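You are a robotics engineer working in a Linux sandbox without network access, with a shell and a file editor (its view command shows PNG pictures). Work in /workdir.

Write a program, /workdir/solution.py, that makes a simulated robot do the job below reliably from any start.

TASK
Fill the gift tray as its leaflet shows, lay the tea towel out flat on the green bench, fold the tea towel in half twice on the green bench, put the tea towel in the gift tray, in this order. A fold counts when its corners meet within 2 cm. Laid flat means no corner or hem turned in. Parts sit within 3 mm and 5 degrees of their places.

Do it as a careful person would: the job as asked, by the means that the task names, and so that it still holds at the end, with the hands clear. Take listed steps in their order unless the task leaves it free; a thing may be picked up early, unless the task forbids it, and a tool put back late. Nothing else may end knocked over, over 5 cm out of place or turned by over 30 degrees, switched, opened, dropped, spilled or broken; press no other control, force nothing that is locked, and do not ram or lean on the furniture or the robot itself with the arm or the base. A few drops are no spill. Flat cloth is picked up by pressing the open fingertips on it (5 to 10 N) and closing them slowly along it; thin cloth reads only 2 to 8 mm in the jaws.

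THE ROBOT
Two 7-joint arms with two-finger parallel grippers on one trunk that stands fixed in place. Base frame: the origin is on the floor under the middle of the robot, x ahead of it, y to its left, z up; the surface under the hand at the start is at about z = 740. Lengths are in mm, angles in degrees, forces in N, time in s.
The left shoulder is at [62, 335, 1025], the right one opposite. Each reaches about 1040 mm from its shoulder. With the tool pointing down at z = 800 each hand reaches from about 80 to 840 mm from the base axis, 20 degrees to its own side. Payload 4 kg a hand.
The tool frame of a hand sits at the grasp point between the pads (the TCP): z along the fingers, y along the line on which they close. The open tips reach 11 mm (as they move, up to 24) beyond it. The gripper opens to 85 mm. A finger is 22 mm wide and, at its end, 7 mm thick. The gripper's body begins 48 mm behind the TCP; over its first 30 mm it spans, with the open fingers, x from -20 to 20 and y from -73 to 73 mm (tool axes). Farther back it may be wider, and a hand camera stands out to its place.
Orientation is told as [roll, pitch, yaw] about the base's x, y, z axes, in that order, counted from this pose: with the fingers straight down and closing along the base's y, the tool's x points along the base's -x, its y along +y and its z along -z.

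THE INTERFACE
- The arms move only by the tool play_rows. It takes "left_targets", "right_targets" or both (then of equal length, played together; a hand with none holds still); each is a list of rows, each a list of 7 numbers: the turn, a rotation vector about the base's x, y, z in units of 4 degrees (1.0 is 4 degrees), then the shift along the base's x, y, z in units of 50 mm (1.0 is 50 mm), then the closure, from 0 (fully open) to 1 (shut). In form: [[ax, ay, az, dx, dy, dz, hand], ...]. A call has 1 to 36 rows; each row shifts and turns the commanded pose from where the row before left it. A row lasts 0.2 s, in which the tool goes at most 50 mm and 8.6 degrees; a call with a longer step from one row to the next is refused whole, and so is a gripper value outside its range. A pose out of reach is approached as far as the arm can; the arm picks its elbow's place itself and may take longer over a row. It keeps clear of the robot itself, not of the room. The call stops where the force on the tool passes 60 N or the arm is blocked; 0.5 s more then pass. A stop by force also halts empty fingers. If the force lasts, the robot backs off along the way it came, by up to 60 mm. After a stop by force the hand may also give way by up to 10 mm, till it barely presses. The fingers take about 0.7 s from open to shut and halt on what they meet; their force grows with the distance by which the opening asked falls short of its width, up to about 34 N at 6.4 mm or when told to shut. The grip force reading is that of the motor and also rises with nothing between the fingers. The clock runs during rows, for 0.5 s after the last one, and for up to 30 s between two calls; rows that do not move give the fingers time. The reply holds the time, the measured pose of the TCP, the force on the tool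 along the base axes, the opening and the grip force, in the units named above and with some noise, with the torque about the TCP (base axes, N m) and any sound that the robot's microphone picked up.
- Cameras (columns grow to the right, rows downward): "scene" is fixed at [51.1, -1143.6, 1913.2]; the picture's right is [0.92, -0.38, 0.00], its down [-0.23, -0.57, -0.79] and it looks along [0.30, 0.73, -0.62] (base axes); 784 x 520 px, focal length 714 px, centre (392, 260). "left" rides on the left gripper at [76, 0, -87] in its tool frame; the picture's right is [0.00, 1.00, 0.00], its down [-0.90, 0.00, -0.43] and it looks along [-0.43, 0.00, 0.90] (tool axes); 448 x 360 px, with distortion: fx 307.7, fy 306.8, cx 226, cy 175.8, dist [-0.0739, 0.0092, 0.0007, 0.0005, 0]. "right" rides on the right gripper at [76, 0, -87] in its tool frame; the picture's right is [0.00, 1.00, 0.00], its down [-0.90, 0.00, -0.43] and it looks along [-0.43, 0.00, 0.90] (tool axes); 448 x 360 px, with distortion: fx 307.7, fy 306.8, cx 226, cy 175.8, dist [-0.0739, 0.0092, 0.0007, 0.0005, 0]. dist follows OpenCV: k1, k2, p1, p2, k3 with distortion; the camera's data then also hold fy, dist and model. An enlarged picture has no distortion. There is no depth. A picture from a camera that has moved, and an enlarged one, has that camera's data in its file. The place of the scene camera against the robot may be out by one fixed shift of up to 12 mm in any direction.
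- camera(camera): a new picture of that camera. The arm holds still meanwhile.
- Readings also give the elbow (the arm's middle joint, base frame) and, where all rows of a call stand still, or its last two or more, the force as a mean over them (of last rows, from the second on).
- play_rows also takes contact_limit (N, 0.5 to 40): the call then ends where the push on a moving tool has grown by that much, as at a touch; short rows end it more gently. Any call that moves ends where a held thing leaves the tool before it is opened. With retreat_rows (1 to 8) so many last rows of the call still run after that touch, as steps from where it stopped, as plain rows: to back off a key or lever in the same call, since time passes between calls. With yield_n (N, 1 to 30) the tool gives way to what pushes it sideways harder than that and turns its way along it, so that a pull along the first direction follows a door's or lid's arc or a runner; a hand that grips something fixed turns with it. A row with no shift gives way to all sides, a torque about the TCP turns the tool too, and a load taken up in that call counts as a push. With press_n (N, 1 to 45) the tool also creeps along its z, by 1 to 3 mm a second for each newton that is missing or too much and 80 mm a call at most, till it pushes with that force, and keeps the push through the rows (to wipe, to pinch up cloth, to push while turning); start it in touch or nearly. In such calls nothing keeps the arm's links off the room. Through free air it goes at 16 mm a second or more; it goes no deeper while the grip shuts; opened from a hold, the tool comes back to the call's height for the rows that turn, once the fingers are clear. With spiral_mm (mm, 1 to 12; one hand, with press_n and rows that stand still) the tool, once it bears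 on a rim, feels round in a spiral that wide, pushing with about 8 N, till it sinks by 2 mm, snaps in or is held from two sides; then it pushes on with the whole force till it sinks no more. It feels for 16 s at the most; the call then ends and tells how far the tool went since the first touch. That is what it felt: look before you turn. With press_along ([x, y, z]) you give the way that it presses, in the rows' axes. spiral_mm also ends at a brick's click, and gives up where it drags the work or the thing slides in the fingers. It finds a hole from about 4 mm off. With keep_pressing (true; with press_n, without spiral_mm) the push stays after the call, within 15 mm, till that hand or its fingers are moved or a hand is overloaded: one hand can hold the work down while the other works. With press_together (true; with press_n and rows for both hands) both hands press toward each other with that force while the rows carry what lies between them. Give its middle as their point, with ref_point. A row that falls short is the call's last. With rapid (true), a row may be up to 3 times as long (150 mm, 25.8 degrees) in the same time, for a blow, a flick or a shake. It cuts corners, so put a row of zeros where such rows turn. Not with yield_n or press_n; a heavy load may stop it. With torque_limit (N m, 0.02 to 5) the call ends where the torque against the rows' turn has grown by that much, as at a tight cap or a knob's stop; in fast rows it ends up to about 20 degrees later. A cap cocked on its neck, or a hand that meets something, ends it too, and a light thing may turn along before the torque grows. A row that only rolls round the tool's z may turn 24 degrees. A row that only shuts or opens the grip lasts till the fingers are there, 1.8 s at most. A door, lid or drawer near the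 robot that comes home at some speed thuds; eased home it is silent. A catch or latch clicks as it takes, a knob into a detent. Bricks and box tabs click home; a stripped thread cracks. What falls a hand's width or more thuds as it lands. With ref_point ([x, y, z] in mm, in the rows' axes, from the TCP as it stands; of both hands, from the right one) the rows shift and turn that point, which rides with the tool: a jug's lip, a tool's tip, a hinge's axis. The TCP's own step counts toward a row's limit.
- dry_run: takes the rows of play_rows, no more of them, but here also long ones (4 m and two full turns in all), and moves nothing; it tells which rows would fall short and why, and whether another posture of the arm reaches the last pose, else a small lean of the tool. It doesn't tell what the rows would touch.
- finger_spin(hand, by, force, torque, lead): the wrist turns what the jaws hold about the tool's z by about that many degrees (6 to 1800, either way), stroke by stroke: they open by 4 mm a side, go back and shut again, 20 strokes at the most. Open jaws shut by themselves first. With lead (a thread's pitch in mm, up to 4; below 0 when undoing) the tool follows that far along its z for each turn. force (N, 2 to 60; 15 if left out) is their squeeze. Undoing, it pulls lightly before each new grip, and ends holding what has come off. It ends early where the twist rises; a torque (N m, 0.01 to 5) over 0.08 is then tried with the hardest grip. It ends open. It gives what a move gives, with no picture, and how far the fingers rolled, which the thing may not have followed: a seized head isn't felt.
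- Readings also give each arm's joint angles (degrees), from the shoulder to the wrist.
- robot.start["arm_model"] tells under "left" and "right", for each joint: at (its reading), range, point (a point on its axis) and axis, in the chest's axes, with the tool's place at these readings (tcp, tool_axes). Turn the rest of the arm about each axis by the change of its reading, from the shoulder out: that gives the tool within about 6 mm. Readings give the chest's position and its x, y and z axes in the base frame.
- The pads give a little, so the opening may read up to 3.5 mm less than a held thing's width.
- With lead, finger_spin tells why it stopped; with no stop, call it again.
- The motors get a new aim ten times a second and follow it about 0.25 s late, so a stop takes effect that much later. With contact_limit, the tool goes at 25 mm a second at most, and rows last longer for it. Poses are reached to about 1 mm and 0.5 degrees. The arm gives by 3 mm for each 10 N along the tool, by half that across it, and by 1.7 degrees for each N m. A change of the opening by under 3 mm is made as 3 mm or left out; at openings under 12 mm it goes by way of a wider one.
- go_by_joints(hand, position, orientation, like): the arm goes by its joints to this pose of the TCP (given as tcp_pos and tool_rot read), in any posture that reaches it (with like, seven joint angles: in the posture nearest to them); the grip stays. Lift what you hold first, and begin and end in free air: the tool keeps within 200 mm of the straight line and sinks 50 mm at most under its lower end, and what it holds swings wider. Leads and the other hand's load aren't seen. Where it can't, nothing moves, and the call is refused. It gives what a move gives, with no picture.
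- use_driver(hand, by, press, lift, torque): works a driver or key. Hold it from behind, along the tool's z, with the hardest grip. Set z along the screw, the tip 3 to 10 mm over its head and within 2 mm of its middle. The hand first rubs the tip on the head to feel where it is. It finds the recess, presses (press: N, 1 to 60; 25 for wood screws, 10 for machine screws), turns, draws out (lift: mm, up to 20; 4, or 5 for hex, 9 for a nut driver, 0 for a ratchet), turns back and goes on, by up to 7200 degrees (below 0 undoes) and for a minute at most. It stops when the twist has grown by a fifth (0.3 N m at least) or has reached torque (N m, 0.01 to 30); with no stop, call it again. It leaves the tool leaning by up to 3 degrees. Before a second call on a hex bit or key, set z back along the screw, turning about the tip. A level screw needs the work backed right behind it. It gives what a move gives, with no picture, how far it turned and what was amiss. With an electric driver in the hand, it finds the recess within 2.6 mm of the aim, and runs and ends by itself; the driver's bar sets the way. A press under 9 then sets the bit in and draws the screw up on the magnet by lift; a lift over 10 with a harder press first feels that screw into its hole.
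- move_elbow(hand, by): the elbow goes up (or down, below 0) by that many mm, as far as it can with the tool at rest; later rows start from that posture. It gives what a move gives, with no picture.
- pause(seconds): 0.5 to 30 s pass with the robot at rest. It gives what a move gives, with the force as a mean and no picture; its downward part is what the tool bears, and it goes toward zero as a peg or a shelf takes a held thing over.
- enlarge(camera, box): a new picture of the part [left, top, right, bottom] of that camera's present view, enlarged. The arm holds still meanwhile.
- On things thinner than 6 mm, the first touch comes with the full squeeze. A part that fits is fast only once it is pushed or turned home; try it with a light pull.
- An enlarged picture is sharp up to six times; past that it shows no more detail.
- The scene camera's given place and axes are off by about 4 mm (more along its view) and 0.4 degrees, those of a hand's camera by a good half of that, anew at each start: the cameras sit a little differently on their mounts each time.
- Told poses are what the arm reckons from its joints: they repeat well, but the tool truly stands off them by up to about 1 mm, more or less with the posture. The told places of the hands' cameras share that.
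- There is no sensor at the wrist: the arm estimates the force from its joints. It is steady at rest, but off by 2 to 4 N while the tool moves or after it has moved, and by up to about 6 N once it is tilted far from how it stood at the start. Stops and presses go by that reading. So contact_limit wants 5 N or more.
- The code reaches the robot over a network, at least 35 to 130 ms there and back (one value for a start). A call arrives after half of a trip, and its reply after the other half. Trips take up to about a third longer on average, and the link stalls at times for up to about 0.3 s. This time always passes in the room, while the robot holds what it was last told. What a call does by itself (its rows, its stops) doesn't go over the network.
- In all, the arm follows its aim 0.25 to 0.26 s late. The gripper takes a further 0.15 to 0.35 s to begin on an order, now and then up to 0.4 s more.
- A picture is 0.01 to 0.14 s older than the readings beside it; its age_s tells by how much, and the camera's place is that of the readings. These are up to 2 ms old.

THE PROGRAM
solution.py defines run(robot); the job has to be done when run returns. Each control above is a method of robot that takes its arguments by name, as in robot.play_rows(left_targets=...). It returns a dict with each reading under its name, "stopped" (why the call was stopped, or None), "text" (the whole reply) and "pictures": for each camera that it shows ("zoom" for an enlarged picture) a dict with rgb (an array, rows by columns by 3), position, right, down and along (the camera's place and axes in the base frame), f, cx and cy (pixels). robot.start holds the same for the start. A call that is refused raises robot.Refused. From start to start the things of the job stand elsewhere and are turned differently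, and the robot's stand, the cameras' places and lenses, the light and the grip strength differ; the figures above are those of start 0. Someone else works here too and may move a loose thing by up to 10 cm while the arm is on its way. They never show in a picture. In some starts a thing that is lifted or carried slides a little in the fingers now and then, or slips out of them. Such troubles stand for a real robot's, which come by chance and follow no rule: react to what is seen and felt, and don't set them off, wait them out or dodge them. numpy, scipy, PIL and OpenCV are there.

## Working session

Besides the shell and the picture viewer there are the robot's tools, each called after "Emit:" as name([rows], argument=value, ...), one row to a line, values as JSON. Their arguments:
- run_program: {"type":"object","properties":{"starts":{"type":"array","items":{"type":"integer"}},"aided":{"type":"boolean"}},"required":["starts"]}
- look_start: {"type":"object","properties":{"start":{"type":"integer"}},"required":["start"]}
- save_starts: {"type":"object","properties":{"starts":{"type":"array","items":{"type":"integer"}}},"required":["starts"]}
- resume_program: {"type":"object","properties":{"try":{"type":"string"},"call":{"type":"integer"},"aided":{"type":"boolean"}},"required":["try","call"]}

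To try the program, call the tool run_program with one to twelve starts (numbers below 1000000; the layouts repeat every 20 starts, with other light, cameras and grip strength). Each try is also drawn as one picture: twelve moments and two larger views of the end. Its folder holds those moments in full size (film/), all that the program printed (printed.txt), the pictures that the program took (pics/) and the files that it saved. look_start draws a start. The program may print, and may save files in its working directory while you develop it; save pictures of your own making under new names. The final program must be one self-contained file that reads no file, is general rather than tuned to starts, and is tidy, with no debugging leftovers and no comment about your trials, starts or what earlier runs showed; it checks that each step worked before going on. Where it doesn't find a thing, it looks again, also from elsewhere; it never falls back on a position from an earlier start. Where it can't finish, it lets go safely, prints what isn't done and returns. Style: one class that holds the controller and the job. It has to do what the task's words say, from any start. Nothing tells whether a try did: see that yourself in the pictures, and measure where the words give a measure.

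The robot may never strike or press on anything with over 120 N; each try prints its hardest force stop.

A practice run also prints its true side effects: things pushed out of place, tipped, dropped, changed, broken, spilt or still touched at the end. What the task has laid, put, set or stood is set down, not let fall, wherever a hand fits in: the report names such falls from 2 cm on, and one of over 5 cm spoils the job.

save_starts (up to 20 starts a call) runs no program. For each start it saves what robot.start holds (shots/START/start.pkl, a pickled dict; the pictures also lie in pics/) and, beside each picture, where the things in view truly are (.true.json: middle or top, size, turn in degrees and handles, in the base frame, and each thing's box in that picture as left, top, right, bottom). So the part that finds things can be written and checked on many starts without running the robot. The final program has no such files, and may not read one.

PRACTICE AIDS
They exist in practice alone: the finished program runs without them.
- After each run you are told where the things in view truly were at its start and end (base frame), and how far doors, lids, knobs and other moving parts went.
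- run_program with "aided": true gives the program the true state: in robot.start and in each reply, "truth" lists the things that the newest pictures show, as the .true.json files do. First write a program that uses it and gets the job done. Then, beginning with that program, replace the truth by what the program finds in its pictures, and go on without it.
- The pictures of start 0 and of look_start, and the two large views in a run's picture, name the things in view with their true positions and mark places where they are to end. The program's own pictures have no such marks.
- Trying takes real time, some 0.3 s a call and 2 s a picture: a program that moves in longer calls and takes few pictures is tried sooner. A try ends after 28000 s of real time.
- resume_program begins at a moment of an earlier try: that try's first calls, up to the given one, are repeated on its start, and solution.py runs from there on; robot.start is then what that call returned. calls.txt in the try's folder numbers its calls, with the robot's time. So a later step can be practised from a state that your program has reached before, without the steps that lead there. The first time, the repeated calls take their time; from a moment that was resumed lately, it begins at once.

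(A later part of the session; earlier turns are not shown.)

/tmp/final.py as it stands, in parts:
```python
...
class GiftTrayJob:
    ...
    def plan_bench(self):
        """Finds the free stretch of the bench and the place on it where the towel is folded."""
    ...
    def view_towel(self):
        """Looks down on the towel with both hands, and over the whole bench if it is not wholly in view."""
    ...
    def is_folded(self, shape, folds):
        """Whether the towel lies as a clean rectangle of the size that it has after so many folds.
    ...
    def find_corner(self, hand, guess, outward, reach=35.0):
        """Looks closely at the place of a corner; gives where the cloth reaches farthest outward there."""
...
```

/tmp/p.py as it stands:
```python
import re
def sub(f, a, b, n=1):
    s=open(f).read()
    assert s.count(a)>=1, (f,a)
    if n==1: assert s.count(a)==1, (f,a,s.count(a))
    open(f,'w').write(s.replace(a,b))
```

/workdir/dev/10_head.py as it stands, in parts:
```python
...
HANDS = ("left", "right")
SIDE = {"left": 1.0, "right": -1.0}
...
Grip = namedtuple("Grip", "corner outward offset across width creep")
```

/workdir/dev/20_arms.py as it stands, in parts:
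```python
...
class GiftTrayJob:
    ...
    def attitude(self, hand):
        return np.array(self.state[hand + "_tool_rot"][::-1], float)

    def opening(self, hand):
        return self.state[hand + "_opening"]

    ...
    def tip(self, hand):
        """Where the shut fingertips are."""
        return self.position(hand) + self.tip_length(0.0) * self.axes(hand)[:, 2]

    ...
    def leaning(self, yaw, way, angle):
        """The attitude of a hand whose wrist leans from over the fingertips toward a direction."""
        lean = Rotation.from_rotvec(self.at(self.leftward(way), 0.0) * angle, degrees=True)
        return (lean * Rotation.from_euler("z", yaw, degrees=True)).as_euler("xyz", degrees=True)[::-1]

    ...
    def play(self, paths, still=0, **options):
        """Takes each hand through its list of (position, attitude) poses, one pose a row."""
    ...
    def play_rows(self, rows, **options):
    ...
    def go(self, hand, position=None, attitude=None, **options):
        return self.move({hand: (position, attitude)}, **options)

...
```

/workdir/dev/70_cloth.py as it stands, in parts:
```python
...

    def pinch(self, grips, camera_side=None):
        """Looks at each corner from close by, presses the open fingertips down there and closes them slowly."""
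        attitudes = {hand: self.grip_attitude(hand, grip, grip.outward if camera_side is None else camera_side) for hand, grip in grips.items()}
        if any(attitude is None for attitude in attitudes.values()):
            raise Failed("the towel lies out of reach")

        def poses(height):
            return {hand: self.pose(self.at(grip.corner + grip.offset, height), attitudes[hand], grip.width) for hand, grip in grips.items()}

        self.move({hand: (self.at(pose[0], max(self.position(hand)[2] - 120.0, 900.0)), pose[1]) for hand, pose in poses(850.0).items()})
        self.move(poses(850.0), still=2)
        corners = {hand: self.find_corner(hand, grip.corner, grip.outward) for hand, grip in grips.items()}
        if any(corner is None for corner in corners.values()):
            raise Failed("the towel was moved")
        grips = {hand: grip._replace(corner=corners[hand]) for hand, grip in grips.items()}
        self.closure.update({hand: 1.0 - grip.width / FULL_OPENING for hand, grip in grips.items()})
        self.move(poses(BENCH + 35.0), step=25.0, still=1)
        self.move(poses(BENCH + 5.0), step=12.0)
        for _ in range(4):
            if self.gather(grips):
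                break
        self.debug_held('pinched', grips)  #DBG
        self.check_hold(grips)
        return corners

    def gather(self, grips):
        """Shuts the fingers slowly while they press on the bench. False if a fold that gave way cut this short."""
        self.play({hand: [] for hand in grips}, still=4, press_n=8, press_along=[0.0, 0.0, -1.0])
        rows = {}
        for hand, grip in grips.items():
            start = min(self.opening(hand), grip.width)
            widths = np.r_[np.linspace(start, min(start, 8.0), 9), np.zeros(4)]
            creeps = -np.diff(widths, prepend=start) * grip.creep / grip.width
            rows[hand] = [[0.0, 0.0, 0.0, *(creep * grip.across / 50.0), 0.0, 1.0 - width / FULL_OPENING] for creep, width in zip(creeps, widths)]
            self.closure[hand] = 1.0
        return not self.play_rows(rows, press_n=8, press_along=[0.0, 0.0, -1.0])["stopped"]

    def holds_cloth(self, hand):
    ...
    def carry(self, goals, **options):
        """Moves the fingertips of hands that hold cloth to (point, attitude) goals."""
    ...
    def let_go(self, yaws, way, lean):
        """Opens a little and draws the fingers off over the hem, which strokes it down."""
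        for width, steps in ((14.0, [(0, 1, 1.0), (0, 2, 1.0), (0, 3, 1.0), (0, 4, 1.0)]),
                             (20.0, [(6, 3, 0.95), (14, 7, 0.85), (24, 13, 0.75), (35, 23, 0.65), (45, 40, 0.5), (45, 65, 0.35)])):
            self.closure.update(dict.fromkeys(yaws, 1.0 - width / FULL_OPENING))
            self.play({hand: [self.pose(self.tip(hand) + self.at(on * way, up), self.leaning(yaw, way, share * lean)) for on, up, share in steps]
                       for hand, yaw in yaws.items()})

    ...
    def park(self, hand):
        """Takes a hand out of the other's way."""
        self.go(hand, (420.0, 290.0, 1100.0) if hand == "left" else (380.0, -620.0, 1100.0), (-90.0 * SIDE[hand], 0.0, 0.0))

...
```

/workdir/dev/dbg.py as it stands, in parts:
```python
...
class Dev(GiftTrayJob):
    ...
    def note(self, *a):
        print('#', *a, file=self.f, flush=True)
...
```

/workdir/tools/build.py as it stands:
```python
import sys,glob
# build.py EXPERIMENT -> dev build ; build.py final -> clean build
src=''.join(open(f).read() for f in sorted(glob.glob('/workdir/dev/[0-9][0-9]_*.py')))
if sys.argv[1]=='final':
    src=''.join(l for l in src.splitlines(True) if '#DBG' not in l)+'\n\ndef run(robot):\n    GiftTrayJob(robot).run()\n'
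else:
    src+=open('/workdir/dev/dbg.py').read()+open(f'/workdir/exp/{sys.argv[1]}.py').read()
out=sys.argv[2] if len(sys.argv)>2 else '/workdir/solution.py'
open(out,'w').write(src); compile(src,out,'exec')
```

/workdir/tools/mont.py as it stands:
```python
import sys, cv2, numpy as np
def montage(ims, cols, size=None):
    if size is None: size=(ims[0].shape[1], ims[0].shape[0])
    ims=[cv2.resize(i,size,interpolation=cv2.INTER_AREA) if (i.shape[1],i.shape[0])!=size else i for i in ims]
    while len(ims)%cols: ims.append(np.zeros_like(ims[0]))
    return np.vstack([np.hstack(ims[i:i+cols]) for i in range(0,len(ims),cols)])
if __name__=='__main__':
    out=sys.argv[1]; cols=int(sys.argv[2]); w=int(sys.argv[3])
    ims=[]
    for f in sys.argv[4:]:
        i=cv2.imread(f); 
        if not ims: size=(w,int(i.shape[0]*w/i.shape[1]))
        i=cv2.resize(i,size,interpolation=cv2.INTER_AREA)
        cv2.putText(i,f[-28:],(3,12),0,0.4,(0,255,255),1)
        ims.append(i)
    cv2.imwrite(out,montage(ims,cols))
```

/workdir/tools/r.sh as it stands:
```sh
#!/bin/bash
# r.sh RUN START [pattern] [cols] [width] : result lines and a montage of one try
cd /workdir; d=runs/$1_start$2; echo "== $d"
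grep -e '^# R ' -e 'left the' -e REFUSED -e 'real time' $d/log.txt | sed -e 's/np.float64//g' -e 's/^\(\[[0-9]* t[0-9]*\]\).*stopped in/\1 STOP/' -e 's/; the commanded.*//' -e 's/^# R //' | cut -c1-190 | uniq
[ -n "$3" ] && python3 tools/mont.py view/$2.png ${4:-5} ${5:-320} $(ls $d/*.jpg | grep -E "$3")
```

```bash
cd /workdir && cat > /tmp/a3.py <<'EOF'
exec(open('/tmp/p.py').read())
f='dev/70_cloth.py'
sub(f,'''        return not self.play_rows(rows, press_n=8, press_along=[0.0, 0.0, -1.0])["stopped"]
''','''        if self.play_rows(rows, press_n=8, press_along=[0.0, 0.0, -1.0])["stopped"]:
            return False
        for _ in range(5):
            if min(self.state[hand + "_gripper_force"] for hand in grips) < 14.0:
                self.play({hand: [] for hand in grips}, still=4)
                self.note('R waited', [(self.opening(h), self.state[h + "_gripper_force"]) for h in grips])  #DBG
        return True
''')
sub(f,'''    def pinch(self, grips, camera_side=None):''','''    def pinch(self, grips, camera_side=None, look=True):''')
sub(f,'''self.find_corner(hand, grip.corner, grip.outward) for hand, grip in grips.items()}''','''self.find_corner(hand, grip.corner, grip.outward) if look else grip.corner for hand, grip in grips.items()}''')
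EOF
python3 /tmp/a3.py
cat > exp/m1.py <<'EOF'
def experiment(j):
    j.refind(); j.plan_bench()
    shape=j.view_towel(); j.is_folded(shape,0)
    (a,b,c,d),left,ahead=shape.corners,shape.left,shape.ahead
    j.note('R FLAT',j.n)
    w=60.0; inset=16.0
    grips={h:Grip(m,s*left,-s*inset*left,ahead,w,0.0) for (h,s),m in zip(SIDE.items(),((a+b)/2,(c+d)/2))}
    j.pinch(grips,look=False)
    span=np.linalg.norm(j.tip('left')-j.tip('right')); yaws={h:-90.0*s for h,s in SIDE.items()}; X=np.array([1.0,0.0])
    def hold(x,z,lean,**k): j.carry({h:((x,j.spot[1]+s*span/2,z),j.leaning(yaws[h],X,lean)) for h,s in SIDE.items()},**k)
    j.carry({h:(j.tip(h)+(0,0,140),None) for h in HANDS},step=20.0)
    hold(330,885,10,step=25.0,still=2); j.debug_held('hang',HANDS)
    hold(400,835,15,step=16.0); hold(490,768,25,step=16.0); hold(530,748,30,step=12.0,still=1); j.debug_held('down',HANDS)
    j.let_go(yaws,X,30.0)
    shape=j.view_towel(); j.is_folded(shape,1); j.note('R STRIP',j.n)
EOF
python3 tools/build.py m1
```

```text
(no output)
```

Emit:
resume_program(try="runs/015_start7", call=294, aided=true)

```text
start 7: the program ran to its end; ended at 430 s after 41 calls; force stops 0; side effects: none; picture: runs/055_start7/film.png
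truly, at the start (base frame, mm): gift tray middle [419.0, 304.0, 755.0], turned -96.0 degrees; candle tin middle [538.0, 96.0, 761.0], turned -69.0 degrees; match jar middle [608.0, 135.0, 769.0], turned -74.0 degrees; beeswax votive middle [452.0, 69.0, 765.0], turned 117.0 degrees; tin lid middle [286.0, 15.0, 746.0], turned -87.0 degrees; jar cork middle [370.0, 39.0, 751.0], turned 32.0 degrees; tea towel middle [380.0, -123.0, 761.0], its own corners [[476.0, -21.0, 751.0], [485.0, -76.0, 746.0], [312.0, -248.0, 741.0], [407.0, -42.0, 762.0]], 21% lying open; green bench top [588.0, -244.0, 740.0], turned -90.0 degrees; gift tray top [422.0, 342.0, 744.0], turned -96.0 degrees; gift tray leaflet middle [761.0, 136.0, 873.0], turned -94.0 degrees
truly, at the end (base frame, mm): gift tray middle [419.0, 304.0, 755.0], turned -96.0 degrees; candle tin middle [491.0, 201.0, 769.0], turned -69.0 degrees; match jar middle [406.0, 209.0, 777.0], turned -74.0 degrees; beeswax votive middle [325.0, 217.0, 773.0], turned 117.0 degrees; tin lid middle [491.0, 201.0, 787.0], turned -87.0 degrees; jar cork middle [406.0, 209.0, 808.0], turned 32.0 degrees; tea towel middle [470.0, -107.0, 743.0], its own corners [[407.0, 113.0, 750.0], [408.0, 93.0, 751.0], [412.0, -328.0, 743.0], [402.0, -322.0, 741.0]], 51% lying open; green bench top [588.0, -244.0, 740.0], turned -90.0 degrees; gift tray leaflet middle [761.0, 136.0, 873.0], turned -94.0 degrees; yellow t-shirt middle [472.0, -568.0, 775.0], its own corners (two of the hem, then the upper outer ends) [[392.0, -564.0, 743.0], [468.0, -546.0, 742.0], [490.0, -667.0, 741.0], [412.0, -496.0, 743.0]], the middle of its top edge [565.0, -621.0, 742.0], 17% lying open
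```

```bash
cd /workdir; tools/r.sh 055 7 . 4 400; wc -l runs/055_start7/calls.txt
```

```text
== runs/055_start7
zone ((-468.0), (144.0)) [ 450. -106.] ((24.6), (-106.0))
view TRUE [[301,116,741],[584,106,747],[586,-319,741],[297,-315,741]] open 0.98 top 750 d [283,289,431,425,520,510]
folded? 0 [ -6.  -11.7  -6.2  -3.9] 1.043 [ 98. 122. 111.  99.] [1.0, 1.0, 1.0, 1.0]
FLAT 18
pinched 26 [2.4, 2.4] [[442, 94, 741], [442, -300, 742]] TRUE [[319,118,741],[565,107,747],[566,-321,741],[318,-319,741]] open 0.89 top 759 d [246,248,437,428,504,492]
hang 30 [2.4, 2.4] [[330, 91, 885], [331, -304, 885]] TRUE [[320,114,760],[329,102,757],[337,-325,760],[328,-320,760]] open 0.13 top 902 d [15,10,434,427,439,422]
down 35 [2.4, 2.4] [[530, 92, 747], [531, -303, 749]] TRUE [[406,113,750],[408,93,751],[412,-328,743],[402,-322,741]] open 0.5 top 764 d [20,12,435,421,441,415]
view TRUE [[407,113,750],[408,93,751],[412,-328,743],[402,-322,741]] open 0.51 top 758 d [20,12,435,421,441,415]
folded? 1 [-2. -4. -3. -5.] 1.067 [103. 112. 108. 124.] [1.0, 1.0, 1.0, 1.0]
STRIP 41
# real time 146
335 runs/055_start7/calls.txt
```

View /workdir/view/7.png

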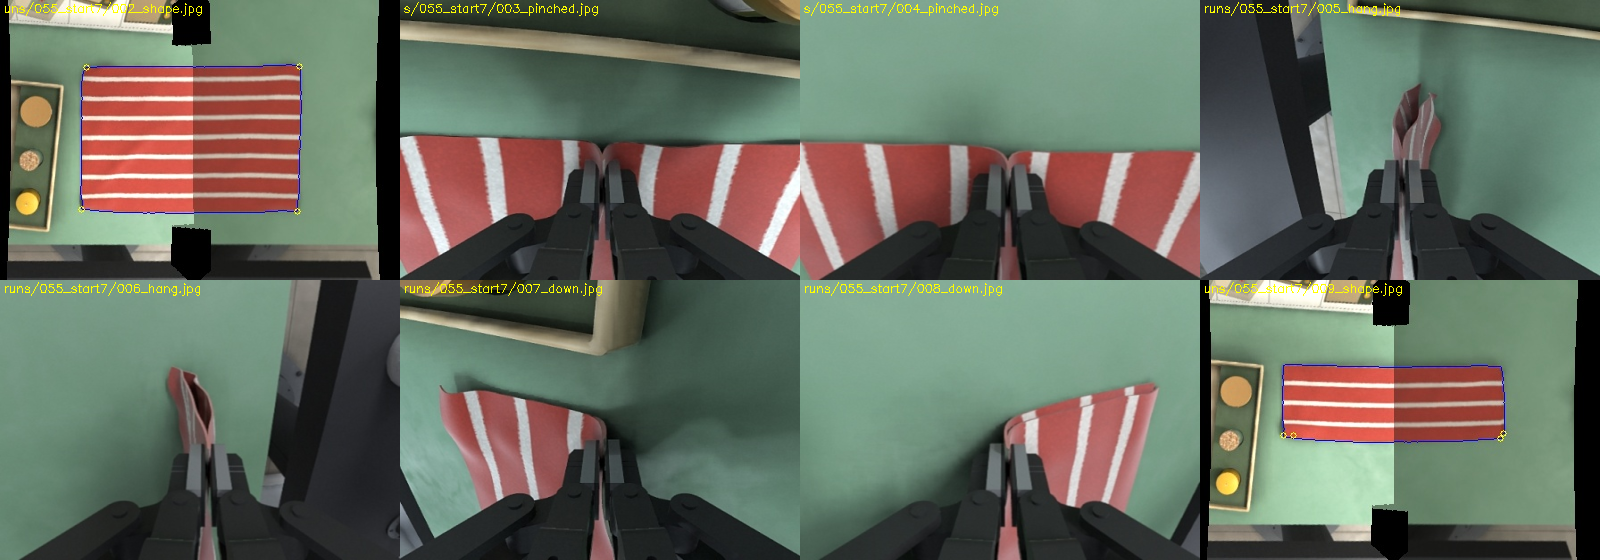

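```bash
cd /workdir && cat > exp/m2.py <<'EOF'
def mfold1(j,shape):
    (a,b,c,d),left,ahead=shape.corners,shape.left,shape.ahead
    w=60.0; inset=16.0
    grips={h:Grip(m,s*left,-s*inset*left,ahead,w,0.0) for (h,s),m in zip(SIDE.items(),((a+b)/2,(c+d)/2))}
    j.pinch(grips,look=False)
    span=np.linalg.norm(j.tip('left')-j.tip('right')); yaws={h:-90.0*s for h,s in SIDE.items()}; X=np.array([1.0,0.0])
    def hold(x,z,lean,**k): j.carry({h:((x,j.spot[1]+s*span/2,z),j.leaning(yaws[h],X,lean)) for h,s in SIDE.items()},**k)
    j.carry({h:(j.tip(h)+(0,0,140),None) for h in HANDS},step=20.0)
    hold(330,885,10,step=25.0,still=2)
    hold(400,835,15,step=16.0); hold(490,768,25,step=16.0); hold(530,748,30,step=12.0,still=1)
    j.let_go(yaws,X,30.0)
def mfold2(j,shape,from_spine,w=64.0):
    (a,b,c,d),left,ahead=shape.corners,shape.left,shape.ahead
    j.park('left')
    m=(a+b+c+d)/4; m=m+(((b+c)/2-m)@ahead-from_spine)*ahead
    j.pinch({'right':Grip(m,ahead,0*left,left,w,0.0)},look=False)
    yaw=j.attitude('right')[0]; Y=np.array([0.0,1.0]); x=j.tip('right')[0]; y=j.spot[1]
    def hold(y,z,lean,**k): j.carry({'right':((x,y,z),j.leaning(yaw,Y,lean))},**k)
    hold(j.tip('right')[1],830,0,step=18.0); j.debug_held('lift',['right'])
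    hold(j.tip('right')[1],960,0,step=20.0)
    hold(y-170,960,5,step=22.0,still=3); j.debug_held('hang',['right'])
    hold(y-70,895,12,step=16.0); hold(y+90,770,25,step=16.0); hold(y+135,750,30,step=12.0,still=1); j.debug_held('down',['right'])
    j.let_go({'right':yaw},Y,30.0)
def experiment(j):
    j.refind(); j.plan_bench()
    mfold1(j,j.view_towel())
    shape=j.view_towel(); j.is_folded(shape,1); j.note('R STRIP',j.n)
    mfold2(j,shape,62.0)
    shape=j.view_towel(); j.is_folded(shape,2); j.note('R PACKET',j.n)
    j.park('left'); j.go('right',(440,-150,900),(90,0,0),still=2); j.debug_held('close',['right'])
EOF
python3 tools/build.py m2
```

```text
(no output)
```

Emit:
resume_program(try="runs/015_start7", call=294, aided=true)

```text
start 7: the program ran to its end; ended at 469 s after 63 calls; force stops 0; side effects: none; picture: runs/056_start7/film.png
truly, at the start (base frame, mm): gift tray middle [419.0, 304.0, 755.0], turned -96.0 degrees; candle tin middle [538.0, 96.0, 761.0], turned -69.0 degrees; match jar middle [608.0, 135.0, 769.0], turned -74.0 degrees; beeswax votive middle [452.0, 69.0, 765.0], turned 117.0 degrees; tin lid middle [286.0, 15.0, 746.0], turned -87.0 degrees; jar cork middle [370.0, 39.0, 751.0], turned 32.0 degrees; tea towel middle [380.0, -123.0, 761.0], its own corners [[476.0, -21.0, 751.0], [485.0, -76.0, 746.0], [312.0, -248.0, 741.0], [407.0, -42.0, 762.0]], 21% lying open; green bench top [588.0, -244.0, 740.0], turned -90.0 degrees; gift tray top [422.0, 342.0, 744.0], turned -96.0 degrees; gift tray leaflet middle [761.0, 136.0, 873.0], turned -94.0 degrees
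truly, at the end (base frame, mm): gift tray middle [419.0, 304.0, 755.0], turned -96.0 degrees; candle tin middle [491.0, 201.0, 769.0], turned -69.0 degrees; match jar middle [406.0, 209.0, 777.0], turned -74.0 degrees; beeswax votive middle [325.0, 217.0, 773.0], turned 117.0 degrees; tin lid middle [491.0, 201.0, 787.0], turned -87.0 degrees; jar cork middle [406.0, 209.0, 808.0], turned 32.0 degrees; tea towel middle [474.0, -58.0, 745.0], its own corners [[387.0, -146.0, 743.0], [418.0, -153.0, 743.0], [430.0, -173.0, 755.0], [445.0, -171.0, 751.0]], 28% lying open; green bench top [588.0, -244.0, 740.0], turned -90.0 degrees; gift tray top [423.0, 342.0, 744.0], turned -96.0 degrees; gift tray leaflet middle [761.0, 136.0, 873.0], turned -94.0 degrees
```

```bash
cd /workdir; tools/r.sh 056 7 '00[5-9]|01' 4 400
```

```text
== runs/056_start7
zone ((-468.0), (144.0)) [ 450. -106.] ((24.6), (-106.0))
view TRUE [[301,116,741],[584,106,747],[586,-319,741],[297,-315,741]] open 0.98 top 750 d [283,289,431,425,520,510]
pinched 26 [2.4, 2.9] [[442, 94, 741], [442, -301, 741]] TRUE [[318,118,741],[565,107,747],[566,-321,741],[318,-319,741]] open 0.89 top 760 d [247,248,437,428,504,492]
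view TRUE [[405,113,753],[407,98,748],[409,-325,745],[401,-321,743]] open 0.51 top 756 d [16,9,434,423,438,419]
folded? 1 [-2.2 -3.  -5.  -3.8] 1.059 [100. 108. 116. 123.] [1.0, 1.0, 1.0, 1.0]
STRIP 37
pinched 45 [9.2] [[485, -105, 743]] TRUE [[409,94,753],[411,79,748],[415,-302,744],[407,-298,743]] open 0.46 top 771 d [16,9,392,381,396,377]
lift 47 [4.0] [[484, -105, 826]] TRUE [[407,53,754],[409,38,749],[425,-265,744],[418,-258,743]] open 0.36 top 847 d [16,10,311,303,319,296]
hang 50 [4.0] [[486, -276, 960]] TRUE [[414,-242,761],[418,-267,766],[435,-287,753],[454,-297,760]] open 0.08 top 978 d [26,23,68,29,50,47]
down 54 [4.0] [[485, 30, 750]] TRUE [[387,-146,743],[418,-153,743],[430,-173,756],[446,-170,751]] open 0.26 top 768 d [32,17,64,27,52,34]
view TRUE [[387,-146,743],[418,-153,743],[430,-173,755],[445,-171,751]] open 0.28 top 766 d [32,16,64,26,52,33]
folded? 2 [-24.8  -3.7 -17.1  32.1] 1.094 [106. 108. 113. 103.] [0.98, 0.97, 0.83, 0.72]
PACKET 60
close 63 [85.2] [[440, -150, 876]] TRUE [[387,-146,743],[418,-153,743],[430,-173,755],[445,-171,751]] open 0.28 top 766 d [32,16,64,26,52,33]
# real time 230
```

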